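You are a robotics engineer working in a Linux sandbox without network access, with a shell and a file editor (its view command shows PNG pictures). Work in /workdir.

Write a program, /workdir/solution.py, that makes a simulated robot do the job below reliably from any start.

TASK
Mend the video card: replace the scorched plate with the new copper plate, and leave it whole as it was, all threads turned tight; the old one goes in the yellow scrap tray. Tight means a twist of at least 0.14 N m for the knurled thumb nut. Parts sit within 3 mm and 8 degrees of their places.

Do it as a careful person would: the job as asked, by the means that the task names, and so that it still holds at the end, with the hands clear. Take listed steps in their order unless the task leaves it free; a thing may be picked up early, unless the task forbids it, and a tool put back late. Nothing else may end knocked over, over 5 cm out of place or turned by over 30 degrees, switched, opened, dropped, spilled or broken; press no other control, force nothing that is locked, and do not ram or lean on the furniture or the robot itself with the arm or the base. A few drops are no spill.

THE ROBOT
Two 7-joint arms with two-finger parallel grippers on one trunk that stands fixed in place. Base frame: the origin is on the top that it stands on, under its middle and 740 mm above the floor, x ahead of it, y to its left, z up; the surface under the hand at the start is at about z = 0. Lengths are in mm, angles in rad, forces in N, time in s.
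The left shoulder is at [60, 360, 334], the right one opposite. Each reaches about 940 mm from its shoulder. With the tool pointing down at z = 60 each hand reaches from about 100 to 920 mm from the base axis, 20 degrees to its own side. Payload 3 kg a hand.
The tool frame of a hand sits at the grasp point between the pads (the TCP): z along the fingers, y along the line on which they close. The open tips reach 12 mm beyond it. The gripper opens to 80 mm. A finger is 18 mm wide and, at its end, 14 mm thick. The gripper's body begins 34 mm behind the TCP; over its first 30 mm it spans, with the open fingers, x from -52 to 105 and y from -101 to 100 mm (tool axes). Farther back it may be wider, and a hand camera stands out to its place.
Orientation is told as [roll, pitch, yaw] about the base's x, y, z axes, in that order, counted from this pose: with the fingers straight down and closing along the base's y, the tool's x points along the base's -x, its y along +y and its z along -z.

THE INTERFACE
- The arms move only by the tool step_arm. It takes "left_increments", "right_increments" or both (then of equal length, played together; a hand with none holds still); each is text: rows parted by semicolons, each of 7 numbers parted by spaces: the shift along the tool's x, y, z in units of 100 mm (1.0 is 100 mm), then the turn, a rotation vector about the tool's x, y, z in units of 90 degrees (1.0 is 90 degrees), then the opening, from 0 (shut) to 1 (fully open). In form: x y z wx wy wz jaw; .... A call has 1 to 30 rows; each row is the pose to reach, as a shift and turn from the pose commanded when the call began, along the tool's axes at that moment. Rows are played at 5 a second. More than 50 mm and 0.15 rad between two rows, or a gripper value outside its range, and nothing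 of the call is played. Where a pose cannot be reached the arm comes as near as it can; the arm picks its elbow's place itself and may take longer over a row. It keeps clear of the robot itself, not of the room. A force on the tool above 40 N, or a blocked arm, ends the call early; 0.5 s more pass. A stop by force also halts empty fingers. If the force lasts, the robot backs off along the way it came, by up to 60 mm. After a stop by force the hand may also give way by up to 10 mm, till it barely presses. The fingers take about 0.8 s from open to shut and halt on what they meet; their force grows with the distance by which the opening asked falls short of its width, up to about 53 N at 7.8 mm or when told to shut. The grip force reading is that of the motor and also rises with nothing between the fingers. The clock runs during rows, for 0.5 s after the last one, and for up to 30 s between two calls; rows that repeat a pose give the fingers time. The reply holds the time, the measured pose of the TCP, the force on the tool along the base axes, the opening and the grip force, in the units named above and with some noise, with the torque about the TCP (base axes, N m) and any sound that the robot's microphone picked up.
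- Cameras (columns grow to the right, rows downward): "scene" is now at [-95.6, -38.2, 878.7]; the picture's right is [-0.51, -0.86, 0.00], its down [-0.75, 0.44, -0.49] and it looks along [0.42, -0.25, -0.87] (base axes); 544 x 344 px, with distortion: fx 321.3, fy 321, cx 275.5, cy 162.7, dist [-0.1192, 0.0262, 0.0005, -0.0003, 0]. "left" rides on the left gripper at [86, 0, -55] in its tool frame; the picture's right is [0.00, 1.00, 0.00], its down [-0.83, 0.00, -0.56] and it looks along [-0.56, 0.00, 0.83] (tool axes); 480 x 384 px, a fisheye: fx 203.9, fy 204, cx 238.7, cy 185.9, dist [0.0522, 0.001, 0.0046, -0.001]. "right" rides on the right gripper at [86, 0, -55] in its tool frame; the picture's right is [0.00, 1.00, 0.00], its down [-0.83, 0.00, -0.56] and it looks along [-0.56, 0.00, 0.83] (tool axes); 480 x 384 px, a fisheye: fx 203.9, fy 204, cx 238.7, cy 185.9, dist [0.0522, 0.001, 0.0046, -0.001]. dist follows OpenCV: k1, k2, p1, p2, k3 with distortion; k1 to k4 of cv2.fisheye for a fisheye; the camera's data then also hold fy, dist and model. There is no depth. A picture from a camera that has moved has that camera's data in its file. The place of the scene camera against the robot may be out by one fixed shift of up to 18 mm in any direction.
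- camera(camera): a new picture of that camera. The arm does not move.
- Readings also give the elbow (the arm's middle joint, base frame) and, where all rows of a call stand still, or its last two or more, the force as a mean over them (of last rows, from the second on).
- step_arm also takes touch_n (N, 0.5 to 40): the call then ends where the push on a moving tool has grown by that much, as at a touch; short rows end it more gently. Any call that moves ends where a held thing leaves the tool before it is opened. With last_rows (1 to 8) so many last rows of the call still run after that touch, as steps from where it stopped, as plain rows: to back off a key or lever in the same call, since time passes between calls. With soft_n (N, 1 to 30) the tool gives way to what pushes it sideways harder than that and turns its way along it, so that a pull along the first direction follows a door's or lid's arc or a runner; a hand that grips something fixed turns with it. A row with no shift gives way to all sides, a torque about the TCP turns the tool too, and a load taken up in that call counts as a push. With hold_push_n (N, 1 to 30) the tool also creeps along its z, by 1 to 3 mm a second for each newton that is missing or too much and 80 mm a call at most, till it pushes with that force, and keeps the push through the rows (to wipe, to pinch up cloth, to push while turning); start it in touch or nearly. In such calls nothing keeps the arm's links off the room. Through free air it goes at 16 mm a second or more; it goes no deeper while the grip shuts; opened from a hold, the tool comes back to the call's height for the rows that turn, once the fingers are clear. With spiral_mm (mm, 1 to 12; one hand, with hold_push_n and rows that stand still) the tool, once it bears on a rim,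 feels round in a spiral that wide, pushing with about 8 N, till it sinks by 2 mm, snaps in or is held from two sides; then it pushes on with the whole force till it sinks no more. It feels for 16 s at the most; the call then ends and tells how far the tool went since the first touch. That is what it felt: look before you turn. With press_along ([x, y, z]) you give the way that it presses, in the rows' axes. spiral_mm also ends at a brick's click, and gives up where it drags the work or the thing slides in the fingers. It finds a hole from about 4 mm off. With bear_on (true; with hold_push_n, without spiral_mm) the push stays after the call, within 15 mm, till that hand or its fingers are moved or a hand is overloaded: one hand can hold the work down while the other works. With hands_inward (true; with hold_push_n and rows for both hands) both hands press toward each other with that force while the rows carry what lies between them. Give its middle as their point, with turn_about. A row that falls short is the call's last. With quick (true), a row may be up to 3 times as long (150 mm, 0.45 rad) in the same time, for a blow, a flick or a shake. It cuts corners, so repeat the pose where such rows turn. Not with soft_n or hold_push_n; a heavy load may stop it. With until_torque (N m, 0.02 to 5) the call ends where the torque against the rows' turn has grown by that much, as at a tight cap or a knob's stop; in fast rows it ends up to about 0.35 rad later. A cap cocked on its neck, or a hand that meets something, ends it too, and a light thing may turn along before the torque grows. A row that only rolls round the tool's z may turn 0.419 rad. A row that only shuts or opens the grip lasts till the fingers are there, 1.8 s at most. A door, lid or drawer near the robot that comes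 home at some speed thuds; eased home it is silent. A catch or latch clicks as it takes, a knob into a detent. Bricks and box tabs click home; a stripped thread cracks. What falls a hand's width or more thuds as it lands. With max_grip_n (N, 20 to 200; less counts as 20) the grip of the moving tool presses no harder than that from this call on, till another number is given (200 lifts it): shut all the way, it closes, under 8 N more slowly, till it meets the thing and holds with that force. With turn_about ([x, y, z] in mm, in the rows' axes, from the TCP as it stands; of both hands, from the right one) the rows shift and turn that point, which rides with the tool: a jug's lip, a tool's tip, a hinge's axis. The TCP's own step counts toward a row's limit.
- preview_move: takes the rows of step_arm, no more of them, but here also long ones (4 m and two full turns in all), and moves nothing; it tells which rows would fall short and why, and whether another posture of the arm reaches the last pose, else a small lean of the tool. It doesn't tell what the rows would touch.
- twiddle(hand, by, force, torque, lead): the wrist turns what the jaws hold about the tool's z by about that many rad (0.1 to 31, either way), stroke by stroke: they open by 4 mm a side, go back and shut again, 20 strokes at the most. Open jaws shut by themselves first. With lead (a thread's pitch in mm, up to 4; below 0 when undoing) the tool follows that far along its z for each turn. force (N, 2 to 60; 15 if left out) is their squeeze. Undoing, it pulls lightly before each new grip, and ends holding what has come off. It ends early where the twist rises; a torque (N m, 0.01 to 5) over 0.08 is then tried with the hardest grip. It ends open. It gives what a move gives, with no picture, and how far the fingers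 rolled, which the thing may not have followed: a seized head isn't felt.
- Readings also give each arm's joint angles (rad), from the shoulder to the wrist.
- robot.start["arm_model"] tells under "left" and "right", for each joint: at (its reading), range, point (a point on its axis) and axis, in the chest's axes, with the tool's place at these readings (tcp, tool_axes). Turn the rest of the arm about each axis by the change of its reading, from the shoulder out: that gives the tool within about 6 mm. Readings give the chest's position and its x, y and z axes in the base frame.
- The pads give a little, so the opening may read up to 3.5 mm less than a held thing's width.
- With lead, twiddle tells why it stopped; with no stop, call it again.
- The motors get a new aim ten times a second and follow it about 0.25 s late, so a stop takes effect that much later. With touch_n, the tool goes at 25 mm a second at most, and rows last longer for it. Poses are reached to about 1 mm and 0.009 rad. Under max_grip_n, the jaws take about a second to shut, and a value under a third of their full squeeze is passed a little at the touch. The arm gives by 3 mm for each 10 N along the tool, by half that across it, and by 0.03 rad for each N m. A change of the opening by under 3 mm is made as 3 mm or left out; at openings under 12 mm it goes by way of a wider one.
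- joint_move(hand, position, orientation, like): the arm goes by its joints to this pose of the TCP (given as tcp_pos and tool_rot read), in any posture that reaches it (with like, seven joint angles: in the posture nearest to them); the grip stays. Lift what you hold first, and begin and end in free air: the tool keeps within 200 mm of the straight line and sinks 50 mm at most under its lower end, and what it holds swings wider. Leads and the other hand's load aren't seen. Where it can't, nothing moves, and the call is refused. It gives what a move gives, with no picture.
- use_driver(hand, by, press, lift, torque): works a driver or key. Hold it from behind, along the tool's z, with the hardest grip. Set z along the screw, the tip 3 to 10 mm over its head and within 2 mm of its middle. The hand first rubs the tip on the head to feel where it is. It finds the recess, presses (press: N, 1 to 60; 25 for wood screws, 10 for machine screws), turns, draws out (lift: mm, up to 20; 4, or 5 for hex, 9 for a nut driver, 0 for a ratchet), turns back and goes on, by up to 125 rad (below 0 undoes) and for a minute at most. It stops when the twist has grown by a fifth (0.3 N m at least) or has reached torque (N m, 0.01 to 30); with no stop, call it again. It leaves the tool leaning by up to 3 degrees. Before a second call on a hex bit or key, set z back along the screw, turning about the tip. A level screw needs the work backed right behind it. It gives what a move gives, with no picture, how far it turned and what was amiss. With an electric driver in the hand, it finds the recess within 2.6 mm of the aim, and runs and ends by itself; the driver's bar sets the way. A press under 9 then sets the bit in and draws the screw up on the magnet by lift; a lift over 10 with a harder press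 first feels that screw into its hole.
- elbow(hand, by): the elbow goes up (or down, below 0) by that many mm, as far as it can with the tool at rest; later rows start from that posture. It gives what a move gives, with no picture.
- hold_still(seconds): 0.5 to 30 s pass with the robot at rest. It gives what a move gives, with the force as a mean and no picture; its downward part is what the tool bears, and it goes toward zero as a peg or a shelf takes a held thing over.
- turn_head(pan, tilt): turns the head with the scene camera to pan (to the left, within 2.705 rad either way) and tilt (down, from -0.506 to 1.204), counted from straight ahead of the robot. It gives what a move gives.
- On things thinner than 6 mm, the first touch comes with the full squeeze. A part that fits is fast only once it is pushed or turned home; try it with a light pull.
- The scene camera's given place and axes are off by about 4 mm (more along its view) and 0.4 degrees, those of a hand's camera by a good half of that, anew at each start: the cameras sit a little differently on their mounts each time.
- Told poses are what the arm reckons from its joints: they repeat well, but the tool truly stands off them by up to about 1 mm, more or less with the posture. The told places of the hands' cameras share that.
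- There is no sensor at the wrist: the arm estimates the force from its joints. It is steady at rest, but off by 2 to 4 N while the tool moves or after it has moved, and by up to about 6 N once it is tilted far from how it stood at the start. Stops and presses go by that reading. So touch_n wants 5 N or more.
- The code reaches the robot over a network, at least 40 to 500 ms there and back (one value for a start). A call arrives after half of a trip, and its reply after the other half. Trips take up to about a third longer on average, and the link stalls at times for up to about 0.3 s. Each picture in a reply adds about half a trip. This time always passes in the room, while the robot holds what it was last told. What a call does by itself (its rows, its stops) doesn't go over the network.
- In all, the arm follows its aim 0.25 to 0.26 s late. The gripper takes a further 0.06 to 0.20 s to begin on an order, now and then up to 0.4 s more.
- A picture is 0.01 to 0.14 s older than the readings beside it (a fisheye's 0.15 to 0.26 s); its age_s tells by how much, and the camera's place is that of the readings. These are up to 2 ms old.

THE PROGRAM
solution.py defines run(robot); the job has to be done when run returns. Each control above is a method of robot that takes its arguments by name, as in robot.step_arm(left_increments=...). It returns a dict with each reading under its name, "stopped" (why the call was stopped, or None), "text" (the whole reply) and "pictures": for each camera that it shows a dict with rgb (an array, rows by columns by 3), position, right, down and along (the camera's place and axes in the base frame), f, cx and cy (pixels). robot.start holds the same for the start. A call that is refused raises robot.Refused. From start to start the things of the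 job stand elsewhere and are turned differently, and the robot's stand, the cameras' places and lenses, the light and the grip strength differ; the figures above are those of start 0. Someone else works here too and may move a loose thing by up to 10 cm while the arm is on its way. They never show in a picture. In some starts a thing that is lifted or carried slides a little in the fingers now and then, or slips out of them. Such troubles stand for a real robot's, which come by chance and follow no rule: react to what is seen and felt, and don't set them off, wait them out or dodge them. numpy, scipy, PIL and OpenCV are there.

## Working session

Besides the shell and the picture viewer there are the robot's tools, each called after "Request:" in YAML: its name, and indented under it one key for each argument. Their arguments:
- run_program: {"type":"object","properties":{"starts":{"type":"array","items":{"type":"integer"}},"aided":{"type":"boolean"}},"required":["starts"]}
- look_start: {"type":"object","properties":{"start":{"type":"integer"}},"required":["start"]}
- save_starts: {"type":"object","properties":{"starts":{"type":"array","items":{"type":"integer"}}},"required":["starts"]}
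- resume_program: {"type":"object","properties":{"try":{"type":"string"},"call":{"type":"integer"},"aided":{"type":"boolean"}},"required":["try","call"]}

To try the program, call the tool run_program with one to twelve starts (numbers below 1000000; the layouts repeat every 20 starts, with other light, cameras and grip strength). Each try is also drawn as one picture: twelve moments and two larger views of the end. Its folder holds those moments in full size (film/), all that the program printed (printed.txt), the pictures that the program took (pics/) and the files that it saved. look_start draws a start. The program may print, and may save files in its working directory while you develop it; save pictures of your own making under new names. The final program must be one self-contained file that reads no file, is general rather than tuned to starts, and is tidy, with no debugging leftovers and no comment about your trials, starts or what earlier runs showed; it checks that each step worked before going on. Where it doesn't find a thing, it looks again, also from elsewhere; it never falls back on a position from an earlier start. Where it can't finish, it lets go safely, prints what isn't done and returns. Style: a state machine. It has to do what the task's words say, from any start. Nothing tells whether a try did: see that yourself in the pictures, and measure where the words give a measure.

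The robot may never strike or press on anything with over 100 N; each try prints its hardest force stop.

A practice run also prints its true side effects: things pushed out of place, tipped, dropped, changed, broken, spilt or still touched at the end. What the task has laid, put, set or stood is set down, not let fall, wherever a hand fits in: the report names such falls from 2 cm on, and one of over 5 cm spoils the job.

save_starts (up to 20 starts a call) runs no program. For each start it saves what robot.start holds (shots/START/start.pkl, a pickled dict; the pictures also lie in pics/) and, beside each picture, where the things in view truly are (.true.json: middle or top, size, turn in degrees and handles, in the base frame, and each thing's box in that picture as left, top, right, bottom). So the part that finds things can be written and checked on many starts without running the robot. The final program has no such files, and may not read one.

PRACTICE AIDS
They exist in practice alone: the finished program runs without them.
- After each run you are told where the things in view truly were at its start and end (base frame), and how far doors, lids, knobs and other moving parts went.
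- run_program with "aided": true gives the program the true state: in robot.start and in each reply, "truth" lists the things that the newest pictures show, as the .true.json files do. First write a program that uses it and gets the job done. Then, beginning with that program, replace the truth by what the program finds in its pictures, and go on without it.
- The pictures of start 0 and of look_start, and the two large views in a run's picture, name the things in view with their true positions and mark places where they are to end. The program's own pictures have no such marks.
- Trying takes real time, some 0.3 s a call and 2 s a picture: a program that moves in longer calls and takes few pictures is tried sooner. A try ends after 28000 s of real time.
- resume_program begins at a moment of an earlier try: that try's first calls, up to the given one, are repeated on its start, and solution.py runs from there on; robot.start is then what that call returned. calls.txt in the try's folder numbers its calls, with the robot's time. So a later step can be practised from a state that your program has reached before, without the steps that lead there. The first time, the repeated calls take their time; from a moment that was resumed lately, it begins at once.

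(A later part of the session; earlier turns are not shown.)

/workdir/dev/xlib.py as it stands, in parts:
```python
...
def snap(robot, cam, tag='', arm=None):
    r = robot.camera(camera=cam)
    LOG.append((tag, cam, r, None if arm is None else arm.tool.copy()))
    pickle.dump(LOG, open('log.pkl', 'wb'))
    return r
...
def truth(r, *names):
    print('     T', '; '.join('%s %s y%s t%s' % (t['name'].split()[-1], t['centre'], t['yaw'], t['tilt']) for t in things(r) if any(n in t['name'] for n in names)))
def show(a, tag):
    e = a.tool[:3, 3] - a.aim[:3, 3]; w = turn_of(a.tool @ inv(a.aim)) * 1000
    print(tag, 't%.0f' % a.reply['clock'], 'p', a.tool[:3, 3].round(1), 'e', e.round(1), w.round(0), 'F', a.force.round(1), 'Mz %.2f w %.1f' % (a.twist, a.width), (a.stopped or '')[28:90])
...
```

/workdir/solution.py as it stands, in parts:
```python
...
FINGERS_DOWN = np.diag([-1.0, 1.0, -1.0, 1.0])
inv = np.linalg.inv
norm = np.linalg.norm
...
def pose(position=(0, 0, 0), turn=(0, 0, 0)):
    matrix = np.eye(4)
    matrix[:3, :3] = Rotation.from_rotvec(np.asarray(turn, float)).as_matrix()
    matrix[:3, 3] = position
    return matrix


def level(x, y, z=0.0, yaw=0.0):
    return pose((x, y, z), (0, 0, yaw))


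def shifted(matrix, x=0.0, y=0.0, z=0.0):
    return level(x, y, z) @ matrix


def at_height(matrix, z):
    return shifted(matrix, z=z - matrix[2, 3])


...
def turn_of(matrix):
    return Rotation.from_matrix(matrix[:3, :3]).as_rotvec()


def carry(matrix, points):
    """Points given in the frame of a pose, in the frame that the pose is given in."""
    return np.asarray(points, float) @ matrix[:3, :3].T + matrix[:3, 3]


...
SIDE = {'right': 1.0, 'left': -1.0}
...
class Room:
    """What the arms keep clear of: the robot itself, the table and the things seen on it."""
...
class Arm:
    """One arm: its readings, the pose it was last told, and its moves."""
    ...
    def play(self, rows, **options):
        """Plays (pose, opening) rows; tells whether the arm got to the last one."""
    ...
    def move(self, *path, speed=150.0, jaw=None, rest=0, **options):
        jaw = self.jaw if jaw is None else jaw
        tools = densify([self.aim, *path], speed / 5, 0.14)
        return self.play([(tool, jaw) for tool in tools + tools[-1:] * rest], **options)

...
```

Request:
run_program:
  starts: [18,27,32]
  aided: true

```text
start 18: the program ran to its end; ended at 74 s after 54 calls; force stops 0; side effects: none; picture: runs/010_start18/film.png
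truly, at the start (base frame, mm): copper plate middle [179.0, -531.0, 16.0], turned -99.0 degrees; wide heat sink middle [245.0, -330.0, 30.0], turned -90.0 degrees; card fan middle [245.0, -297.0, 42.0], turned -90.0 degrees; card fan middle [245.0, -363.0, 42.0], turned -90.0 degrees; fan shroud middle [245.0, -330.0, 37.0], turned -90.0 degrees; knurled thumb nut middle [245.0, -244.0, 64.0], turned -90.0 degrees; knurled thumb nut middle [245.0, -416.0, 64.0], turned -90.0 degrees; yellow scrap tray top [366.0, -618.0, 4.0], turned 90.0 degrees; video card leaflet middle [457.0, -316.0, 133.0], turned -77.0 degrees; yellow scrap tray middle [366.0, -618.0, 12.0], turned -90.0 degrees
truly, at the end (base frame, mm): copper plate middle [179.0, -531.0, 16.0], turned -99.0 degrees; wide heat sink middle [245.0, -330.0, 30.0], turned -90.0 degrees; card fan middle [245.0, -297.0, 42.0], turned -90.0 degrees; card fan middle [245.0, -363.0, 42.0], turned -90.0 degrees; fan shroud middle [245.0, -330.0, 37.0], turned -90.0 degrees; knurled thumb nut middle [245.0, -244.0, 64.0], turned -90.0 degrees; knurled thumb nut middle [245.0, -416.0, 64.0], turned -90.0 degrees; yellow scrap tray top [366.0, -618.0, 4.0], turned 90.0 degrees
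True
True
refused it found no way there; nothing moved
refused it found no way there; nothing moved
refused it found no way there; nothing moved
left 35 119 20 first short r 190 the arm would meet the robot's body
left 35 119 36 first short r 190 the arm would meet the robot's body
left 35 119 70 first short r 190 the arm would meet the other arm
left 35 119 110 first short r 190 the arm would meet the other arm
right 0 180 20 first short r 151 the arm would meet the robot's body
right 0 180 36 first short r 151 the arm would meet the robot's body
right 0 180 70 first short r 157 the arm would meet the robot's body
right 0 180 110 first short r 193 the arm would meet the robot's body
right -60 90 20 first short r 193 the arm would meet the robot's body
right -60 90 36 first short r 193 the arm would meet the robot's body
right -60 90 70 first short r 193 the arm would meet the robot's body
right -60 90 110 first short r 193 the arm would meet the robot's body
right -60 119 20 first short r 175 the arm would meet the robot's body
right -60 119 36 first short r 175 the arm would meet the robot's body
right -60 119 70 first short r 175 the arm would meet the robot's body
right -60 119 110 first short r 193 the arm would meet the robot's body
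right -60 180 20 first short r 142 the arm would meet the robot's body
right -60 180 36 first short r 142 the arm would meet the robot's body
right -60 180 70 first short r 142 the arm would meet the robot's body
right -60 180 110 first short r 187 the arm would meet the robot's body

start 27: the program ran to its end; ended at 268 s after 119 calls; force stops 0; side effects: none; picture: runs/010_start27/film.png
truly, at the start (base frame, mm): copper plate middle [172.0, -136.0, 16.0], turned -95.0 degrees; wide heat sink middle [195.0, 70.0, 30.0], turned -90.0 degrees; card fan middle [195.0, 103.0, 42.0], turned -90.0 degrees; card fan middle [195.0, 37.0, 42.0], turned -90.0 degrees; fan shroud middle [195.0, 70.0, 37.0], turned -90.0 degrees; knurled thumb nut middle [195.0, 156.0, 64.0], turned -90.0 degrees; knurled thumb nut middle [195.0, -16.0, 64.0], turned -90.0 degrees; yellow scrap tray top [316.0, -218.0, 4.0], turned 90.0 degrees; video card leaflet middle [541.0, 123.0, 133.0], turned -77.0 degrees; yellow scrap tray middle [316.0, -218.0, 12.0], turned -90.0 degrees; plate holder middle [169.0, -175.0, 7.0], turned -95.0 degrees; screen care kit leaflet middle [901.0, 60.0, 133.0], turned 90.0 degrees
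truly, at the end (base frame, mm): copper plate middle [172.0, -136.0, 16.0], turned -95.0 degrees; wide heat sink middle [195.0, 70.0, 30.0], turned -90.0 degrees; card fan middle [195.0, 104.0, 42.0], turned -90.0 degrees; card fan middle [194.0, 38.0, 42.0], turned -90.0 degrees; fan shroud middle [195.0, 70.0, 37.0], turned -90.0 degrees; knurled thumb nut middle [195.0, 156.0, 64.0], turned -90.0 degrees; knurled thumb nut middle [195.0, -16.0, 64.0], turned 81.0 degrees; yellow scrap tray top [316.0, -218.0, 4.0], turned 90.0 degrees; plate holder middle [169.0, -175.0, 7.0], turned -95.0 degrees; yellow scrap tray middle [316.0, -218.0, 12.0], turned -90.0 degrees; video card leaflet middle [541.0, 123.0, 133.0], turned -77.0 degrees

in 8 t209 p [194.7 -15.6  69.1] e [-0.3  0.5  0.6] [-0. -1. -3.] F [ 1.8  2.9 -0.2] Mz -0.10 w 19.5 
    turned 4.00 
in 9 t216 p [195.5 -14.6  69.3] e [0.5 1.5 1.2] [ 7. -4. -4.] F [ 4.3  5.4 -1.5] Mz -0.24 w 18.9 
    turned 4.00 
in 10 t222 p [195.1 -15.6  69.2] e [0. 0. 0.] [-0.  0.  0.] F [-1.9 -0.2 -0.6] Mz -0.07 w 18.7 ): the torque grew by the amount asked; the commanded pose is 
    turned 0.18 
     T nut [195.0, 156.0, 64.0] y-90.0 t0; nut [195.0, -16.0, 64.0] y120.0 t0
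open t225 p [193.8 -14.8  68.8] e [-1.3  0.8 -0.4] [  2.  -9. -17.] F [ 0.2  1.1 -1. ] Mz -0.12 w 30.7 
  grip 20 16.8 ang 0.087 Mz 0.0 w 19.0 nut [-90.0, 120.0] []
  grip 20 16.5 ang 0.182 Mz 0.21 w 18.5 nut [-90.0, 120.0] []
  grip 20 18.9 ang 0.281 Mz 0.16 w 19.0 nut [-90.0, 118.0] []
  grip 20 20.4 ang 0.383 Mz 0.17 w 19.2 nut [-90.0, 115.0] []
  grip 20 22.7 ang 0.477 Mz 0.17 w 19.6 nut [-90.0, 115.0] []
  grip 20 23.5 ang 0.580 Mz -0.01 w 19.9 nut [-90.0, 114.0] []
  grip 20 23.2 ang 0.683 Mz 0.21 w 20.0 nut [-90.0, 114.0] []
  grip 20 22.7 ang 0.784 Mz 0.08 w 19.9 nut [-90.0, 114.0] []
     T nut [195.0, 156.0, 64.0] y-90.0 t0; nut [195.0, -16.0, 64.0] y114.0 t0
open t239 p [194.4 -15.   69.1] e [0. 0. 0.] [-0.  0.  0.] F [ 0.3 -0.4  0.3] Mz 0.05 w 30.9 
  grip 30 26.8 ang 0.097 Mz 0.25 w 19.5 nut [-90.0, 114.0] []
  grip 30 27.6 ang 0.202 Mz -0.07 w 18.9 nut [-90.0, 114.0] []
  grip 30 25.6 ang 0.289 Mz 0.36 w 18.5 nut [-90.0, 113.0] []
  grip 30 26.0 ang 0.387 Mz 0.16 w 18.5 nut [-90.0, 108.0] []
  grip 30 26.2 ang 0.488 Mz 0.23 w 18.7 nut [-90.0, 103.0] []
  grip 30 27.4 ang 0.584 Mz 0.35 w 19.0 nut [-90.0, 101.0] []
  grip 30 28.7 ang 0.684 Mz 0.38 w 19.1 nut [-90.0, 96.0] []
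  grip 30 31.7 ang 0.787 Mz 0.22 w 19.6 nut [-90.0, 96.0] []
     T nut [195.0, 156.0, 64.0] y-90.0 t0; nut [195.0, -16.0, 64.0] y96.0 t0
open t254 p [195.5 -14.3  70.1] e [0. 0. 0.] [ 0. -0.  0.] F [ 0.5  0.4 -0.9] Mz -0.08 w 30.6 
  grip 200 47.4 ang 0.084 Mz 0.35 w 19.6 nut [-90.0, 91.0] []
  grip 200 47.3 ang 0.183 Mz 0.24 w 19.6 nut [-90.0, 86.0] []
  grip 200 47.7 ang 0.281 Mz 0.47 w 19.7 nut [-90.0, 82.0] []
  grip 200 46.9 ang 0.388 Mz 0.25 w 19.9 nut [-90.0, 82.0] []
  grip 200 47.0 ang 0.489 Mz 0.46 w 20.0 nut [-90.0, 81.0] []
  grip 200 47.0 ang 0.588 Mz 0.31 w 19.8 nut [-90.0, 81.0] []
  grip 200 47.4 ang 0.691 Mz 0.17 w 19.4 nut [-90.0, 81.0] []
  grip 200 46.7 ang 0.799 Mz -0.13 w 18.7 nut [-90.0, 81.0] []
     T nut [195.0, 156.0, 64.0] y-90.0 t0; nut [195.0, -16.0, 64.0] y81.0 t0

start 32: the program ran to its end; ended at 181 s after 44 calls; force stops 0; side effects: none; picture: runs/010_start32/film.png
truly, at the start (base frame, mm): copper plate middle [171.0, -115.0, 16.0], turned -104.0 degrees; wide heat sink middle [195.0, 70.0, 30.0], turned -90.0 degrees; card fan middle [195.0, 103.0, 42.0], turned -90.0 degrees; card fan middle [195.0, 37.0, 42.0], turned -90.0 degrees; fan shroud middle [195.0, 70.0, 37.0], turned -90.0 degrees; knurled thumb nut middle [195.0, 156.0, 64.0], turned -90.0 degrees; knurled thumb nut middle [195.0, -16.0, 64.0], turned -90.0 degrees; yellow scrap tray top [316.0, -218.0, 4.0], turned 90.0 degrees; video card leaflet middle [544.0, 78.0, 133.0], turned -81.0 degrees; yellow scrap tray middle [316.0, -218.0, 12.0], turned -90.0 degrees
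truly, at the end (base frame, mm): copper plate middle [171.0, -115.0, 16.0], turned -104.0 degrees; wide heat sink middle [195.0, 70.0, 30.0], turned -90.0 degrees; card fan middle [195.0, 103.0, 42.0], turned -90.0 degrees; card fan middle [196.0, 37.0, 42.0], turned -90.0 degrees; fan shroud middle [195.0, 70.0, 38.0], turned -90.0 degrees; knurled thumb nut middle [290.0, 217.0, 12.0], turned 161.0 degrees; knurled thumb nut middle [290.0, -76.0, 12.0], turned 159.0 degrees; yellow scrap tray top [316.0, -218.0, 4.0], turned 90.0 degrees; plate holder middle [162.0, -153.0, 7.0], turned -104.0 degrees; yellow scrap tray middle [316.0, -218.0, 12.0], turned -90.0 degrees; video card leaflet middle [544.0, 78.0, 133.0], turned -81.0 degrees
True
True
at nut t19 p [195.3 -16.5  66.9] e [ 0.3 -0.5 -0.1] [-2.  2.  1.] F [-0.8 -1.2 -0.7] Mz 0.02 w 36.2 
   stroke 9 rise 3.2 [ 0.71 -0.68  0.08] 19.8
lifted t87 p [195.1 -16.5  95. ] e [ 0.1 -0.5  0. ] [-1.  2.  0.] F [-0.5  0.4 -0.9] Mz -0.15 w 19.8 
touch t92 p [290.3 -75.9  14.8] e [0. 0. 0.] [ 0.  0. -0.] F [-0.5 -0.7  0.5] Mz -0.04 w 19.8 ): the force on the tool changed by as much as was asked; the 
at nut t104 p [194.9 155.5  67.1] e [-0.1 -0.5  0.1] [4. 1. 5.] F [-0.1 -0.7  0.2] Mz 0.01 w 35.8 
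   stroke 9 rise 3.5 [-0.2  -0.56 -0.98] 19.8
lifted t172 p [195.2 155.8  95.5] e [ 0.2 -0.2  0.5] [-3.  2. -3.] F [ 0.4 -0.4 -0.8] Mz -0.05 w 19.8 
touch t176 p [289.9 216.7  15.5] e [0. 0. 0.] [0. 0. 0.] F [ 0.2 -0.3  0.8] Mz -0.05 w 19.8 ): the force on the tool changed by as much as was asked; the 
station True [-0.24  1.03  1.43  2.45 -1.3   1.07 -2.61] 10.0
     T shroud [195.0, 70.0, 38.0] y-90.0 t0; nut [290.0, 217.0, 12.0] y161.0 t0; nut [290.0, -76.0, 12.0] y159.0 t0
CALL MARK
```

```bash
cd /workdir; ls src dev runs; head -90 runs/010_start27/printed.txt | cut -c1-170; tail -3 runs/010_start32/calls.txt
```

```text
dev:
base.py
ex1.py
ex2.py
ex3.py
ex4.py
ex5.py
ex6.py
exlib.py
f1.py
kin.py
kin_fit.py
lib.py
mont.py
mv.py
t1.py
t2.py
t2lib.py
t3.py
x7.py
xlib.py

runs:
002_start15
003_start4
004_start7
005_start7
006_start7
007_start11
007_start7
008_start11
008_start7
009_start12
009_start5
009_start7
009_start8
010_start18
010_start27
010_start32

src:
10_geometry.py
20_kinematics.py
30_planner.py
40_arm.py
True
True
at nut t18 p [195.2 -15.8  67.5] e [0.2 0.2 0.5] [-3. -3. -4.] F [ 0.4  0.7 -0.7] Mz 0.05 w 35.8 
stroke 0 t25 p [195.8 -15.7  67.7] e [0.8 0.3 0.2] [-1. -4. -4.] F [ 1.6  0.7 -0.4] Mz 0.02 w 30.0 
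      q [-0.04  0.    0.03  0.   -0.03 -0.    0.02]
stroke 1 t32 p [195.9 -15.8  68.6] e [0.9 0.2 0.7] [-0.  3.  1.] F [ 0.   0.4 -0.4] Mz -0.09 w 30.2 
      q [-0.08 -0.    0.06  0.   -0.02  0.    0.  ]
stroke 2 t38 p [195.6 -16.5  68.8] e [ 0.6 -0.5  0.4] [ 4.  1. -6.] F [-0.4  0.4  0.3] Mz -0.06 w 30.2 
      q [-0.07 -0.    0.06  0.   -0.02 -0.01  0.01]
stroke 3 t45 p [195.9 -16.1  69.6] e [ 0.9 -0.1  0.7] [-1. -1. -4.] F [0.2 1.  0.5] Mz -0.02 w 30.0 
      q [-0.08 -0.01  0.07  0.   -0.03  0.    0.02]
stroke 4 t52 p [195.9 -16.4  69.9] e [ 0.9 -0.4  0.6] [ 2.  1. -2.] F [0.  0.7 0.4] Mz 0.09 w 29.9 
      q [-0.09 -0.01  0.08  0.   -0.03  0.    0.01]
stroke 5 t58 p [196.  -16.   70.4] e [ 1.  -0.   0.6] [-0.  0. -1.] F [ 0.7  0.4 -0.7] Mz 0.00 w 30.6 
      q [-0.02 -0.01  0.02  0.    0.01  0.   -0.01]
stroke 6 t65 p [195.4 -15.8  70.7] e [0.4 0.2 0.4] [-0.  0. -1.] F [ 0.3  1.4 -1. ] Mz 0.09 w 29.9 
      q [-0.1  -0.01  0.09  0.   -0.03  0.01  0.02]
stroke 7 t72 p [195.5 -15.9  71.2] e [0.5 0.1 0.5] [-0.  0. -6.] F [-0.5  0.5 -1.1] Mz -0.07 w 30.5 
      q [-0.1  -0.01  0.09  0.   -0.03  0.01  0.02]
stroke 8 t78 p [195.8 -16.7  71.7] e [ 0.8 -0.7  0.5] [ 3.  0. -1.] F [ 0.2  1.3 -1.1] Mz -0.03 w 30.8 
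      q [-0.1  -0.02  0.09  0.   -0.03  0.01  0.01]
   stroke 9 rise 2.7 [ 0.99  0.82 -0.79] 19.7
     T nut [195.0, 156.0, 64.0] y-90.0 t0; nut [196.0, -16.0, 87.0] y161.0 t0
over 0 0 t86 p [195.7 -16.3  80.6] e [ 0.7 -0.3  0.6] [ 2. -0. -2.] F [ 0.4  0.4 -0.1] Mz 0.10 w 19.7 
 touch t88 p [195.  -15.7  72.4] e [0. 0. 0.] [0. 0. 0.] F [-0.7  0.8  0. ] Mz 0.07 w 18.5 ): the force on the tool changed by as much as was asked; the 
     T nut [195.0, 156.0, 64.0] y-90.0 t0; nut [195.0, -16.0, 68.0] y174.0 t0
 turned t91 p [195.  -15.2  72. ] e [0.  0.5 0.8] [-3. -1. -1.] F [-4.2  1.8 -0.5] Mz 0.07 w 18.5 
 pulled t93 p [195.  -15.2  72. ] e [ 0.   0.5 -3.2] [-3.  2. -1.] F [ -2.8   5.  -10.2] Mz 0.06 w 18.5 
  rise 0.0
     T nut [195.0, 156.0, 64.0] y-90.0 t0; nut [195.0, -16.0, 68.0] y-55.0 t0
 back t99 p [194.8 -15.9  76.1] e [-0.2 -0.2 -0.2] [ 0. -0.  0.] F [-0.1  0.9 -0.6] Mz -0.17 w 18.5 
  rise 2.6999999999999886
 up t100 p [195.3 -15.7  83.9] e [ 0.3  0.  -0.1] [-0. -0.  0.] F [ 0.2  1.6 -0.6] Mz -0.25 w 18.5 
over 1.2 0 t101 p [195.5 -16.2  79.4] e [-0.7 -0.2 -0.6] [ 3.  1. -2.] F [-1.9  0.5  0.1] Mz 0.04 w 18.5 
 touch t103 p [195.1 -16.   72.5] e [0. 0. 0.] [0. 0. 0.] F [-0.5  1.2 -0.1] Mz 0.03 w 18.5 ): the force on the tool changed by as much as was asked; the 
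     T nut [195.0, 156.0, 64.0] y-90.0 t0; nut [195.0, -16.0, 68.0] y174.0 t0
 turned t107 p [195.1 -15.2  72.2] e [0.  0.8 0.9] [-1. -2.  2.] F [-2.7  0.6  2.9] Mz 0.08 w 18.5 
 pulled t108 p [195.1 -15.2  72.3] e [ 0.   0.8 -3. ] [-2.  1.  4.] F [-1.7  4.9 -9.2] Mz 0.10 w 18.5 
  rise 0.09999999999999432
     T nut [195.0, 156.0, 64.0] y-90.0 t0; nut [195.0, -16.0, 68.0] y-55.0 t0
 back t114 p [195.4 -16.1  76.4] e [ 0.3 -0.1  0. ] [-3. -1.  2.] F [-0.1  0.5 -1.4] Mz -0.05 w 18.5 
  rise 3.1000000000000085
 up t115 p [196.  -16.6  83.5] e [ 0.9 -0.6 -0.5] [-3. -1.  2.] F [-0.2  1.3 -1.1] Mz -0.07 w 18.5 
over 0 -2.0 t116 p [195.8 -16.7  81.7] e [0.8 1.3 1.7] [-4. -3.  2.] F [-2.   3.5  4.2] Mz 0.06 w 18.5 
 touch t117 p [195.7 -16.7  81.6] e [0. 0. 0.] [ 0. -0. -0.] F [0.2 0.4 0. ] Mz 0.06 w 18.5 ): the force on the tool changed by as much as was asked; the 
     T nut [195.0, 156.0, 64.0] y-90.0 t0; nut [195.0, -17.0, 77.0] y174.0 t0
 turned t120 p [196.  -17.6  82.5] e [ 0.3 -0.9  2.1] [ 2. -1.  5.] F [-2.4  0.3  6.4] Mz 0.01 w 18.5 
 pulled t122 p [195.4 -18.4  84.3] e [-0.3 -1.7 -0.1] [-0.  0.  5.] F [ 0.   0.6 -0.9] Mz -0.08 w 18.5 
  rise 1.7999999999999972
     T nut [195.0, 156.0, 64.0] y-90.0 t0; nut [195.0, -19.0, 80.0] y-55.0 t0
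 back t127 p [196.4 -17.8  85.7] e [ 0.7 -1.1  0.2] [-4.  5.  2.] F [-0.3  0.7 -0.9] Mz -0.19 w 18.5 
  rise 3.4000000000000057
 up t128 p [196. -18.  84.] e [ 0.3 -1.3  0. ] [-4.  5.  2.] F [ 0.2  1.1 -0.5] Mz -0.11 w 18.5 
over -3 0 t129 p [193.1 -17.1  82.2] e [ 1.1 -1.1  2.2] [-1.  2.  0.] F [ 2.2 -0.7 10.4] Mz -0.08 w 18.5 
 touch t130 p [192.8 -17.2  82.2] e [0. 0. 0.] [ 0. -0. -0.] F [ 0.8 -0.1 -0.3] Mz -0.05 w 18.5 ): the force on the tool changed by as much as was asked; the 
     T nut [195.0, 156.0, 64.0] y-90.0 t0; nut [192.0, -17.0, 78.0] y174.0 t0
 turned t134 p [192.4 -16.9  82.2] e [-0.4  0.3  1.2] [ 1. -5. -0.] F [-0.2 -0.3  3.3] Mz -0.09 w 18.5 
 pulled t135 p [191.6 -17.5  85. ] e [-1.2 -0.3  0. ] [ 0. -3. -4.] F [-0.3  0.6 -0.9] Mz -0.17 w 18.5 
  rise 2.799999999999997
     T nut [195.0, 156.0, 64.0] y-90.0 t0; nut [191.0, -18.0, 81.0] y-55.0 t0
 back t141 p [192.  -17.6  85.7] e [-0.8 -0.4 -0.4] [ 2. -4. -1.] F [-0.5  0.6 -0.9] Mz -0.11 w 18.5 
  rise 2.799999999999997
 up t142 p [192.2 -17.3  83.8] e [-0.6 -0.1 -0.2] [ 2. -5. -1.] F [-0.1  0.8 -1.2] Mz 0.01 w 18.5 
touch t145 p [195.  -16.1  72.6] e [0. 0. 0.] [-0.  0.  0.] F [ 1.3 -0.2  0.9] Mz 0.04 w 18.5 ): the force on the tool changed by as much as was asked; the 
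in 0 t148 p [195.4 -15.2  72.4] e [0.4 0.9 0.3] [ 2. -3. -1.] F [ 0.5  3.8 -1.6] Mz 0.09 w 18.5 
    turned 4.00 
in 1 t156 p [195.  -15.7  71.8] e [0.  0.4 0.1] [ -0.  -1. -10.] F [ 2.5  3.9 -0.9] Mz -0.02 w 18.8 
    turned 4.01 
in 2 t163 p [195.2 -15.3  71.8] e [0.2 0.8 0.6] [  2.  -2. -10.] F [ 1.6  3.4 -0.4] Mz -0.10 w 19.2 
    turned 4.01 
in 3 t171 p [195.  -15.5  71.9] e [0.  0.6 1.1] [-0. -1. -6.] F [ 3.3  4.1 -0.6] Mz -0.10 w 19.5 
    turned 4.01 
in 4 t178 p [195.1 -15.4  70.8] e [0.1 0.7 0.5] [-0. -1. -6.] F [2.  2.9 0. ] Mz -0.20 w 19.7 
    turned 4.01 
in 5 t186 p [195.4 -15.   70.3] e [0.4 1.1 0.4] [  1.   0. -11.] F [2.5 5.1 0. ] Mz -0.10 w 19.9 
    turned 4.01 
in 6 t194 p [195.1 -15.4  69.9] e [0.1 0.7 0.5] [  2.  -2. -12.] F [ 0.9  4.1 -1. ] Mz 0.00 w 20.0 
    turned 4.01 
in 7 t201 p [195.  -15.6  69.7] e [0.  0.5 0.7] [-0. -1. -3.] F [ 1.3  3.4 -0.9] Mz 0.03 w 19.8 
    turned 4.00 
in 8 t209 p [194.7 -15.6  69.1] e [-0.3  0.5  0.6] [-0. -1. -3.] F [ 1.8  2.9 -0.2] Mz -0.10 w 19.5 
    turned 4.00 
in 9 t216 p [195.5 -14.6  69.3] e [0.5 1.5 1.2] [ 7. -4. -4.] F [ 4.3  5.4 -1.5] Mz -0.24 w 18.9 
    turned 4.00 
in 10 t222 p [195.1 -15.6  69.2] e [0. 0. 0.] [-0.  0.  0.] F [-1.9 -0.2 -0.6] Mz -0.07 w 18.7 ): the torque grew by the amount asked; the commanded pose is 
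    turned 0.18 
     T nut [195.0, 156.0, 64.0] y-90.0 t0; nut [195.0, -16.0, 64.0] y120.0 t0
open t225 p [193.8 -14.8  68.8] e [-1.3  0.8 -0.4] [  2.  -9. -17.] F [ 0.2  1.1 -1. ] Mz -0.12 w 30.7 
  grip 20 16.8 ang 0.087 Mz 0.0 w 19.0 nut [-90.0, 120.0] []
  grip 20 16.5 ang 0.182 Mz 0.21 w 18.5 nut [-90.0, 120.0] []
42 178.6 s step_arm
43 180.5 s joint_move
44 180.8 s camera
```

```bash
cd /workdir; cat > dev/x8.py <<'E'
def tell(a):
    print('      ', ' | '.join(l for l in a.reply['text'].split('\n') if not re.match(r'(left|right|chest|head|clock)', l))[:330])
def st(a): truth(a.reply, 'sink', 'shroud')
def approach(a, t, n=3):
    bias = np.eye(4)
    for i in range(n):
        a.move(shifted(bias @ t, z=6), bias @ t, speed=30, rest=1)
        err = t @ inv(a.tool)
        e = max(norm((carry(a.tool, p) - carry(t, p))[:2]) for p in ((86, 0, 0), (-86, 0, 0)))
        print('   approach err %.2f' % e, (a.tool[:3, 3] - t[:3, 3]).round(1), (1000 * turn_of(a.tool @ inv(t))).round(0))
        if e < 0.35: break
        bias = err @ bias
def run(robot):
    room = Room(); arms = {h: Arm(robot, h, room) for h in SIDE}; a = arms['right']
    card = level(195, 70, 0, -math.pi / 2)
    g = card @ level(0, 0, 36) @ FINGERS_DOWN
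    a.move(shifted(g, z=30), jaw=1); a.move(g, speed=40, rest=1); show(a, 'at'); snap(robot, 'right', 'at', a)
    a.play([(a.aim, 0.0)] * 3, max_grip_n=200); show(a, 'grip'); ref = a.tool.copy(); snap(robot, 'right', 'grip', a)
    a.move(shifted(a.aim, z=62), speed=30, rest=2); show(a, 'lift'); snap(robot, 'right', 'lift', a); st(a)
    for dx, dy, dyaw in ((0, 0, 0), (0.7, 0, 0), (-0.7, 0, 0), (0, 0.8, 0), (0, -0.8, 0), (1.3, 0, 0), (0, 1.4, 0), (0, 0, 0.012), (-2.2, 1.0, 0), (1.0, -1.0, -0.02)):
        t = level(195 + dx, 70 + dy, 0, dyaw) @ level(-195, -70) @ g
        print('==', dx, dy, dyaw)
        approach(a, at_height(t, 92))
        a.move(at_height(a.aim, 64), speed=10, touch_n=5); show(a, ' down'); st(a)
        if a.stopped:
            snap(robot, 'right', 'blocked', a)
            for k in range(2):
                a.play([(a.aim, 0.0)] * 3, hold_push_n=5, spiral_mm=4); a.aim = a.tool.copy(); show(a, ' spiral'); tell(a); st(a)
                if a.tool[2, 3] < 70: break
        a.move(at_height(a.aim, 96), speed=30); show(a, ' up'); st(a)
    snap(robot, 'right', 'end', a)
E
cat src/[1-4]*.py dev/xlib.py dev/x8.py > solution.py; python3 -c "import solution"
```

```text
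(no output)
```

Request:
resume_program:
  try: "010_start32"
  call: 43
  aided: true

```text
start 32: the program ran to its end; ended at 330 s after 60 calls; force stops 0; side effects: gpu sink is still touched; gpu shroud is still touched; picture: runs/011_start32/film.png
truly, at the start (base frame, mm): copper plate middle [171.0, -115.0, 16.0], turned -104.0 degrees; wide heat sink middle [195.0, 70.0, 30.0], turned -90.0 degrees; card fan middle [195.0, 103.0, 42.0], turned -90.0 degrees; card fan middle [195.0, 37.0, 42.0], turned -90.0 degrees; fan shroud middle [195.0, 70.0, 37.0], turned -90.0 degrees; knurled thumb nut middle [195.0, 156.0, 64.0], turned -90.0 degrees; knurled thumb nut middle [195.0, -16.0, 64.0], turned -90.0 degrees; yellow scrap tray top [316.0, -218.0, 4.0], turned 90.0 degrees; video card leaflet middle [544.0, 78.0, 133.0], turned -81.0 degrees; yellow scrap tray middle [316.0, -218.0, 12.0], turned -90.0 degrees
truly, at the end (base frame, mm): copper plate middle [171.0, -115.0, 16.0], turned -104.0 degrees; wide heat sink middle [198.0, 68.0, 89.0], turned -92.0 degrees; card fan middle [199.0, 99.0, 107.0], turned -92.0 degrees; card fan middle [197.0, 34.0, 96.0], turned -92.0 degrees; fan shroud middle [198.0, 68.0, 97.0], turned -92.0 degrees; knurled thumb nut middle [290.0, 217.0, 12.0], turned 161.0 degrees; knurled thumb nut middle [290.0, -76.0, 12.0], turned 159.0 degrees; yellow scrap tray top [316.0, -218.0, 4.0], turned 90.0 degrees; plate holder middle [162.0, -153.0, 7.0], turned -104.0 degrees; yellow scrap tray middle [316.0, -218.0, 12.0], turned -90.0 degrees; video card leaflet middle [544.0, 78.0, 133.0], turned -81.0 degrees
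sank and bears again, or is held from two sides; the com
       the right tool went since the first touch: [0.0, 0.4, 0.1] | stopped in row 3 (right hand): it sank and bears again, or is held from two sides; the commanded pose is now the measured one
     T sink [195.0, 70.0, 30.0] y-89.0 t0; shroud [195.0, 70.0, 38.0] y-90.0 t1
 up t296 p [195.   70.2  96.5] e [ 0.1 -0.2  0.5] [-0. -0. -2.] F [-0.6 -1.3 -4. ] Mz -0.17 w 57.6 
     T sink [195.0, 70.0, 90.0] y-89.0 t0; shroud [195.0, 70.0, 97.0] y-90.0 t1
== -2.2 1.0 0
   approach err 0.38 [-0.3 -0.2  0.2] [-2.  3. -0.]
   approach err 0.30 [-0.2 -0.2  0. ] [ 3. -4. -0.]
 down t300 p [192.7  70.8  82.9] e [0. 0. 0.] [-0.  0. -0.] F [ 0.  -0.8 -2.3] Mz 0.10 w 57.6 ): the force on the tool changed by as much as was asked; the 
     T sink [193.0, 71.0, 76.0] y-90.0 t0; shroud [193.0, 71.0, 84.0] y-90.0 t0
 spiral t310 p [194.3  70.4  36.7] e [0. 0. 0.] [-0. -0.  0.] F [ 0.6 -1.5 -0.5] Mz 0.14 w 57.6 ): it sank and bears again, or is held from two sides; the com
       the right tool went since the first touch: [1.5, -0.7, -45.9] | stopped in row 3 (right hand): it sank and bears again, or is held from two sides; the commanded pose is now the measured one
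     T sink [195.0, 70.0, 30.0] y-90.0 t0; shroud [194.0, 70.0, 38.0] y-90.0 t0
 up t313 p [194.4  70.3  96. ] e [ 0.1 -0.1  0. ] [ 2. -0. -0.] F [ 0.1 -0.6 -3.5] Mz 0.00 w 57.6 
     T sink [194.0, 70.0, 89.0] y-90.0 t0; shroud [194.0, 70.0, 97.0] y-90.0 t0
== 1.0 -1.0 -0.02
   approach err 0.60 [ 0.5 -0.2  0.4] [4. 2. 1.]
   approach err 0.64 [-0.5  0.3 -0.4] [4. 2. 1.]
   approach err 0.38 [-0.3  0.1  0. ] [-7. -3.  1.]
 down t319 p [196.1  68.9  83.5] e [0. 0. 0.] [ 0.  0. -0.] F [-0.2 -1.6 -2.7] Mz 0.13 w 57.6 ): the force on the tool changed by as much as was asked; the 
     T sink [196.0, 69.0, 77.0] y-91.0 t1; shroud [196.0, 68.0, 85.0] y-91.0 t1
 spiral t327 p [198.1  67.3  68.8] e [0. 0. 0.] [-0.  0.  0.] F [ 0.5 -1.6  1.5] Mz -0.04 w 57.6 ): it sank and bears again, or is held from two sides; the com
       the right tool went since the first touch: [2.2, -1.9, -13.3] | stopped in row 3 (right hand): it sank and bears again, or is held from two sides; the commanded pose is now the measured one
     T sink [198.0, 68.0, 62.0] y-92.0 t9; shroud [198.0, 68.0, 72.0] y-92.0 t8
 up t329 p [198.2  67.6  96.2] e [0.1 0.3 0.2] [ 2. -0. -0.] F [ 0.3 -1.  -3.5] Mz -0.19 w 57.6 
     T sink [198.0, 68.0, 90.0] y-92.0 t9; shroud [198.0, 68.0, 97.0] y-92.0 t9
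```

```bash
cd /workdir; grep -v "went since\|approach" runs/011_start32/printed.txt | cut -c1-125 | grep -v " up t" | head -60; grep approach runs/011_start32/printed.txt | cut -c4-60 | paste - - - | head -8
```

```text
at t184 p [194.3  70.   36.8] e [-0.7  0.   0.8] [-1.  7. -0.] F [-1.3 -0.9  1.3] Mz 0.13 w 79.7 
grip t186 p [194.2  70.1  36.7] e [-0.8  0.1  0.7] [-1.  7. -0.] F [-1.2 -1.   1.4] Mz 0.14 w 57.6 
lift t190 p [194.5  69.9  98.7] e [-0.5 -0.1  0.7] [-1.  7. -0.] F [ 0.3 -1.4 -3. ] Mz -0.13 w 57.6 
     T sink [194.0, 70.0, 92.0] y-90.0 t0; shroud [195.0, 70.0, 100.0] y-90.0 t0
== 0 0 0
 down t198 p [194.8  70.3  64.9] e [-0.2  0.4  0.9] [ 1.  2. -1.] F [ 0.2 -0.7 -1.3] Mz 0.18 w 57.6 
     T sink [195.0, 70.0, 58.0] y-90.0 t0; shroud [195.0, 70.0, 66.0] y-90.0 t1
     T sink [195.0, 70.0, 90.0] y-90.0 t0; shroud [195.0, 70.0, 98.0] y-90.0 t1
== 0.7 0 0
 down t207 p [195.7  70.   64.8] e [-0.5 -0.1  0.8] [ 4.  4. -2.] F [-1.1 -0.8 -0.8] Mz 0.05 w 57.6 
     T sink [196.0, 70.0, 58.0] y-90.0 t1; shroud [196.0, 70.0, 66.0] y-90.0 t1
     T sink [196.0, 70.0, 90.0] y-90.0 t1; shroud [196.0, 70.0, 97.0] y-90.0 t1
== -0.7 0 0
 down t214 p [194.3  70.6  64.8] e [0.  0.6 0.8] [ 0.  5. -2.] F [-0.1 -0.6 -2.5] Mz 0.03 w 57.6 
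     T sink [194.0, 71.0, 58.0] y-90.0 t0; shroud [195.0, 71.0, 66.0] y-90.0 t0
     T sink [194.0, 70.0, 90.0] y-90.0 t0; shroud [194.0, 70.0, 97.0] y-90.0 t0
== 0 0.8 0
 down t222 p [195.3  70.9  81.9] e [0. 0. 0.] [-0.  0. -0.] F [-0.5 -0.1 -2.5] Mz 0.11 w 57.6 ): the force on the tool change
     T sink [195.0, 71.0, 75.0] y-90.0 t0; shroud [196.0, 71.0, 83.0] y-90.0 t1
 spiral t234 p [194.1  70.5  36.7] e [0. 0. 0.] [ 0.  0. -0.] F [ 0.  -0.6  0.1] Mz 0.11 w 57.6 ): it sank and bears again, o
     T sink [194.0, 70.0, 30.0] y-90.0 t0; shroud [194.0, 70.0, 38.0] y-90.0 t0
     T sink [194.0, 70.0, 89.0] y-90.0 t0; shroud [194.0, 70.0, 97.0] y-90.0 t0
== 0 -0.8 0
 down t245 p [195.4  69.3  64.4] e [-0.3  0.4  0.4] [-1.  5. -3.] F [-0.7 -0.1 -0.8] Mz 0.20 w 57.6 
     T sink [196.0, 69.0, 58.0] y-90.0 t0; shroud [196.0, 70.0, 65.0] y-90.0 t0
     T sink [195.0, 69.0, 89.0] y-90.0 t0; shroud [196.0, 69.0, 97.0] y-90.0 t0
== 1.3 0 0
 down t255 p [196.   70.3  63.9] e [-0.3  0.2 -0.1] [0. 0. 0.] F [ 0.6 -1.1 -1.6] Mz 0.12 w 57.6 
     T sink [196.0, 70.0, 57.0] y-90.0 t1; shroud [196.0, 71.0, 65.0] y-90.0 t0
     T sink [196.0, 70.0, 89.0] y-90.0 t1; shroud [196.0, 70.0, 97.0] y-90.0 t0
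== 0 1.4 0
 down t260 p [194.6  71.2  82. ] e [0. 0. 0.] [-0. -0.  0.] F [-0.1  0.  -3.1] Mz 0.08 w 57.6 ): the force on the tool change
     T sink [195.0, 71.0, 75.0] y-90.0 t1; shroud [195.0, 72.0, 83.0] y-90.0 t0
 spiral t275 p [196.   70.   36.8] e [0. 0. 0.] [-0. -0. -0.] F [ 0.  -1.1 -0.1] Mz 0.01 w 57.6 ): it sank and bears again, o
     T sink [196.0, 70.0, 30.0] y-90.0 t0; shroud [196.0, 70.0, 38.0] y-90.0 t1
     T sink [196.0, 70.0, 89.0] y-90.0 t0; shroud [195.0, 70.0, 97.0] y-90.0 t1
== 0 0 0.012
 down t281 p [194.7  70.1  82.5] e [0. 0. 0.] [-0. -0. -0.] F [ 0.   0.8 -2.2] Mz 0.06 w 57.6 ): the force on the tool change
     T sink [195.0, 70.0, 76.0] y-89.0 t0; shroud [195.0, 70.0, 84.0] y-89.0 t0
 spiral t293 p [194.9  70.4  36.7] e [0. 0. 0.] [ 0. -0.  0.] F [-0.4 -0.4 -0.1] Mz -0.07 w 57.6 ): it sank and bears again, 
     T sink [195.0, 70.0, 30.0] y-89.0 t0; shroud [195.0, 70.0, 38.0] y-90.0 t1
     T sink [195.0, 70.0, 90.0] y-89.0 t0; shroud [195.0, 70.0, 97.0] y-90.0 t1
== -2.2 1.0 0
 down t300 p [192.7  70.8  82.9] e [0. 0. 0.] [-0.  0. -0.] F [ 0.  -0.8 -2.3] Mz 0.10 w 57.6 ): the force on the tool change
     T sink [193.0, 71.0, 76.0] y-90.0 t0; shroud [193.0, 71.0, 84.0] y-90.0 t0
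 spiral t310 p [194.3  70.4  36.7] e [0. 0. 0.] [-0. -0.  0.] F [ 0.6 -1.5 -0.5] Mz 0.14 w 57.6 ): it sank and bears again, o
     T sink [195.0, 70.0, 30.0] y-90.0 t0; shroud [194.0, 70.0, 38.0] y-90.0 t0
     T sink [194.0, 70.0, 89.0] y-90.0 t0; shroud [194.0, 70.0, 97.0] y-90.0 t0
== 1.0 -1.0 -0.02
 down t319 p [196.1  68.9  83.5] e [0. 0. 0.] [ 0.  0. -0.] F [-0.2 -1.6 -2.7] Mz 0.13 w 57.6 ): the force on the tool change
     T sink [196.0, 69.0, 77.0] y-91.0 t1; shroud [196.0, 68.0, 85.0] y-91.0 t1
 spiral t327 p [198.1  67.3  68.8] e [0. 0. 0.] [-0.  0.  0.] F [ 0.5 -1.6  1.5] Mz -0.04 w 57.6 ): it sank and bears again, 
     T sink [198.0, 68.0, 62.0] y-92.0 t9; shroud [198.0, 68.0, 72.0] y-92.0 t8
     T sink [198.0, 68.0, 90.0] y-92.0 t9; shroud [198.0, 68.0, 97.0] y-92.0 t9
approach err 0.63 [-0.6 -0.1  0.8] [-1.  7. -0.]	approach err 0.65 [ 0.6  0.2 -0.8] [ 5. -3. -0.]	approach err 0.65 [-0.5  0.4  0.1] [-3. -2. -0.]
approach err 0.53 [-0.5 -0.1  1.2] [ 0.  7. -0.]	approach err 0.24 [ 0.2  0.1 -0.6] [ 5. -5. -0.]	approach err 0.12 [-0.1  0.   0.9] [-2.  7. -0.]
approach err 0.82 [-0.8  0.1  0.4] [-2.  7. -0.]	approach err 0.65 [ 0.5 -0.4  0.7] [ 5. -3. -0.]	approach err 0.45 [ 0.2  0.4 -0.5] [-4. -2. -0.]
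approach err 0.74 [-0.4 -0.3  0. ] [-3.  2. -3.]	approach err 0.93 [-0.3  0.6  0.2] [5. 0. 5.]	approach err 0.98 [ 0.6 -0.2 -0.4] [-3.  3. -4.]
approach err 1.23 [-0.8 -0.4 -0.2] [-3.  3. -4.]	approach err 1.33 [ 0.8  0.3 -0.1] [5. 0. 6.]	approach err 0.64 [-0.4  0.4  0.4] [-2. -3. -1.]
approach err 0.23 [ 0.1 -0.1 -0.3] [-2. -3. -1.]	approach err 0.25 [-0.1  0.   0. ] [4. 0. 2.]	approach err 0.38 [-0.3 -0.2  0.2] [-2.  3. -0.]
approach err 0.30 [-0.2 -0.2  0. ] [ 3. -4. -0.]	approach err 0.60 [ 0.5 -0.2  0.4] [4. 2. 1.]	approach err 0.64 [-0.5  0.3 -0.4] [4. 2. 1.]
approach err 0.38 [-0.3  0.1  0. ] [-7. -3.  1.]		
```

```bash
cd /workdir; cat > dev/x9.py <<'E'
def tell(a):
    print('      ', ' | '.join(l for l in a.reply['text'].split('\n') if not re.match(r'(left|right|chest|head|clock)', l))[:200])
def st(a): truth(a.reply, 'sink', 'shroud')
def G(off, z, pitch): return level(off, 0, z) @ FINGERS_DOWN @ pose(turn=(0, pitch, 0))
def run(robot):
    room = Room(); arms = {h: Arm(robot, h, room) for h in SIDE}; a = arms['right']
    card = level(195, 70, 0, -math.pi / 2)
    print('camera side', carry(card @ G(0, 36, 0.3), (86, 0, -55)))
    pitch = 0.3 if carry(card @ G(0, 36, 0.3), (86, 0, -55))[2] > 100 else -0.3
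    for off, p in ((20, pitch), (-20, pitch), (35, 0), (-50, 0)):
        g = card @ G(off, 36, p); print('==', off, p)
        a.move(shifted(g, z=35), jaw=1); a.move(g, speed=25, rest=1, touch_n=6); show(a, 'at'); snap(robot, 'right', 'at', a)
        a.play([(a.aim, 0.0)] * 3, max_grip_n=200); snap(robot, 'right', 'grip', a)
        a.move(shifted(a.aim, z=62), speed=30, rest=2); show(a, 'lift'); st(a); snap(robot, 'right', 'lift', a)
        a.move(shifted(a.aim, 100), a.aim, speed=100, rest=25); st(a); snap(robot, 'right', 'held', a)
        a.move(at_height(a.aim, 30), speed=20, touch_n=5); show(a, ' down'); st(a)
        if a.tool[2, 3] > 45:
            a.play([(a.aim, 0.0)] * 3, hold_push_n=5, spiral_mm=3); a.aim = a.tool.copy(); show(a, ' spiral'); st(a)
        if a.tool[2, 3] > 45: return
        a.move(a.aim, jaw=1, rest=1); a.move(shifted(a.aim, z=35))
    g = card @ G(0, 36, 0)
    a.move(shifted(g, z=35), jaw=1); a.move(g, speed=40); a.play([(a.aim, 0.0)] * 3); a.move(shifted(g, z=62), speed=40)
    a.move(shifted(g, 160, 0, 62), shifted(g, 160, 0, -8)); a.move(shifted(g, 160, 0, -26), speed=15, touch_n=5); show(a, 'parked')
    a.move(a.aim, jaw=1, rest=1); a.move(at_height(a.aim, 100)); st(a); snap(robot, 'right', 'parked', a)
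    a.move(card @ G(0, 100, 0), jaw=0.62); a.move(card @ G(0, 50, 0), rest=1); snap(robot, 'right', 'bare', a)
    print('CALL MARK', a.reply['clock'])
    for p, offs in ((0, ((0, 0), (0.8, 0), (0, 1.0), (1.6, 0), (0, -2))), (pitch * 1.8, ((0, 0), (0, 1.0)))):
        a.move(card @ G(0, 50, p), jaw=0.62); a.move(card @ G(0, 16, p), speed=10, touch_n=5); show(a, 'probe %.2f' % p)
        z = a.tool[2, 3] + 1.0
        a.move(card @ G(0, z, p), rest=1); snap(robot, 'right', 'at plate', a)
        a.play([(a.aim, 0.0)] * 3, max_grip_n=200); show(a, 'grip'); snap(robot, 'right', 'plate grip', a)
        for dx, dy in offs:
            a.move(at_height(a.aim, z + 14), speed=30); t = shifted(card @ G(0, z, p), dx, dy)
            a.move(shifted(t, z=14), shifted(t, z=8), rest=1); show(a, ' over %s %s' % (dx, dy)); snap(robot, 'right', 'plate held', a)
            a.move(shifted(t, z=-3), speed=8, touch_n=5); show(a, ' down'); truth(a.reply, 'scorched')
            if a.tool[2, 3] > z + 1.2:
                a.play([(a.aim, 0.0)] * 3, hold_push_n=5, spiral_mm=3); a.aim = a.tool.copy(); show(a, ' spiral'); truth(a.reply, 'scorched')
        a.move(a.aim, jaw=0.62, rest=1); a.move(at_height(a.aim, 50))
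    a.move(card @ G(0, 50, 0), jaw=0.62); a.move(card @ G(0, 27, 0), speed=15); a.play([(a.aim, 0.0)] * 3); a.move(card @ G(0, 90, 0))
    a.move(shifted(a.aim, 80, -30), shifted(a.aim, 80, -30, -70)); a.move(shifted(a.aim, z=-10), speed=10, touch_n=5); show(a, 'plate on mat')
    a.move(a.aim, jaw=0.62, rest=1); a.move(at_height(a.aim, 70), rest=1); snap(robot, 'right', 'plate on mat', a); a.move(at_height(a.aim, 100))
    for off, z in ((0, 100), (0, 45), (40, 45), (70, 45)):
        a.move(card @ G(off, max(z, 70), 0), card @ G(off, z, 0), rest=1, jaw=1); snap(robot, 'right', 'empty seat', a)
    a.move(card @ G(0, 100, 0)); t = card @ level(0, 0, 0, 1.0) @ G(0, 80, 0); a.move(t, rest=1); snap(robot, 'right', 'empty seat', a)
E
cat src/[1-4]*.py dev/xlib.py dev/x9.py > solution.py; python3 -c "import solution"
```

```text
(no output)
```

Request:
resume_program:
  try: "010_start32"
  call: 43
  aided: true

```text
start 32: the program ran to its end; ended at 387 s after 129 calls; force stops 10, the hardest at 63 N; side effects: none; picture: runs/012_start32/film.png
truly, at the start (base frame, mm): copper plate middle [171.0, -115.0, 16.0], turned -104.0 degrees; wide heat sink middle [195.0, 70.0, 30.0], turned -90.0 degrees; card fan middle [195.0, 103.0, 42.0], turned -90.0 degrees; card fan middle [195.0, 37.0, 42.0], turned -90.0 degrees; fan shroud middle [195.0, 70.0, 37.0], turned -90.0 degrees; knurled thumb nut middle [195.0, 156.0, 64.0], turned -90.0 degrees; knurled thumb nut middle [195.0, -16.0, 64.0], turned -90.0 degrees; yellow scrap tray top [316.0, -218.0, 4.0], turned 90.0 degrees; video card leaflet middle [544.0, 78.0, 133.0], turned -81.0 degrees; yellow scrap tray middle [316.0, -218.0, 12.0], turned -90.0 degrees
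truly, at the end (base frame, mm): copper plate middle [171.0, -115.0, 16.0], turned -104.0 degrees; wide heat sink middle [355.0, 70.0, 10.0], turned -90.0 degrees; card fan middle [355.0, 103.0, 22.0], turned -90.0 degrees; card fan middle [355.0, 37.0, 22.0], turned -90.0 degrees; fan shroud middle [356.0, 70.0, 18.0], turned -90.0 degrees; knurled thumb nut middle [290.0, 217.0, 12.0], turned 161.0 degrees; knurled thumb nut middle [290.0, -76.0, 12.0], turned 159.0 degrees; scorched plate middle [276.0, 40.0, 3.0], turned -90.0 degrees; yellow scrap tray top [316.0, -218.0, 4.0], turned 90.0 degrees; plate holder middle [162.0, -153.0, 7.0], turned -104.0 degrees; yellow scrap tray middle [316.0, -218.0, 12.0], turned -90.0 degrees; video card leaflet middle [544.0, 78.0, 133.0], turned -81.0 degrees
18 p [194.9  69.5  24.9] e [0. 0. 0.] [-0. -0. -0.] F [-1.3  0.3 -0.4] Mz -0.24 w 40.3 ): the force on the tool changed by as much as was asked; the 
     T plate [195.0, 70.0, 17.0] y-90.0 t0
 over 0.8 0 t320 p [194.9  69.5  24.9] e [0. 0. 0.] [ 0. -0. -0.] F [-0.5 -1.1 -0.3] Mz 0.03 w 40.3 ): the force on the tool passed its limit at 50 N (the reading
 down t322 p [194.9  69.5  24.9] e [0. 0. 0.] [ 0.  0. -0.] F [-2.1  0.9 -0.3] Mz -0.44 w 40.3 ): the force on the tool changed by as much as was asked; the 
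     T plate [195.0, 70.0, 17.0] y-90.0 t0
 over 0 1.0 t325 p [194.8  69.5  24.9] e [0. 0. 0.] [ 0. -0. -0.] F [ -0.2   1.7 -22. ] Mz 0.44 w 40.6 
 down t326 p [194.9  69.5  24.9] e [0. 0. 0.] [-0. -0. -0.] F [-3.4 -3.2 -0.1] Mz -0.63 w 40.6 ): the force on the tool changed by as much as was asked; the 
     T plate [195.0, 70.0, 17.0] y-90.0 t0
 over 1.6 0 t330 p [194.9  69.5  25. ] e [0. 0. 0.] [-0. -0. -0.] F [ -8.3   2.4 -22.1] Mz -0.38 w 40.3 
 down t331 p [194.9  69.5  25.1] e [0. 0. 0.] [-0. -0. -0.] F [-4.  -2.9 -0.4] Mz -0.65 w 40.6 ): the force on the tool changed by as much as was asked; the 
     T plate [195.0, 70.0, 17.0] y-90.0 t0
 over 0 -2 t334 p [194.9  69.5  25.1] e [0. 0. 0.] [-0. -0. -0.] F [ 0.9 -5.7  0. ] Mz 0.52 w 40.6 ): the force on the tool passed its limit at 50 N (the reading
 down t336 p [194.9  69.5  25.1] e [0. 0. 0.] [-0. -0.  0.] F [ 1.2 -4.7  1. ] Mz 0.54 w 40.6 ): the force on the tool changed by as much as was asked; the 
     T plate [195.0, 70.0, 17.0] y-90.0 t0
probe 0.54 t344 p [195.3  69.9  26.9] e [0. 0. 0.] [-0. -0. -0.] F [ 0.3 -3.6  2.2] Mz 0.03 w 49.3 d): the force on the tool changed by as much as was asked; the
grip t347 p [195.  70.  28.] e [0.  0.  0.1] [6. 3. 1.] F [-0.5 -3.2  1.4] Mz 0.80 w 40.3 
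 over 0 0 t350 p [195.   70.1  28. ] e [0. 0. 0.] [-0.  0.  0.] F [ -2.4  -6.  -21.4] Mz -0.10 w 40.3 
 down t352 p [194.9  70.1  28.1] e [-0.1  0.1  3.2] [-1. -2. -1.] F [ -2.5  -7.6 -12.8] Mz -0.22 w 40.3 
     T plate [195.0, 70.0, 17.0] y-90.0 t0
 over 0 1.0 t354 p [194.9  69.9  28.5] e [0. 0. 0.] [0. 0. 0.] F [ -5.3 -10.1 -21.5] Mz -0.81 w 40.3 
 down t356 p [194.9  69.9  28.6] e [0. 0. 0.] [-0. -0. -0.] F [ 1.9 -8.7  1.2] Mz 0.62 w 40.3 ): the force on the tool changed by as much as was asked; the 
     T plate [195.0, 70.0, 17.0] y-90.0 t0
plate on mat t370 p [274.9  39.9  12.5] e [0. 0. 0.] [-0.  0. -0.] F [-0.2  0.7 -0.3] Mz 0.15 w 39.0 ): the force on the tool changed by as much as was asked; the
```

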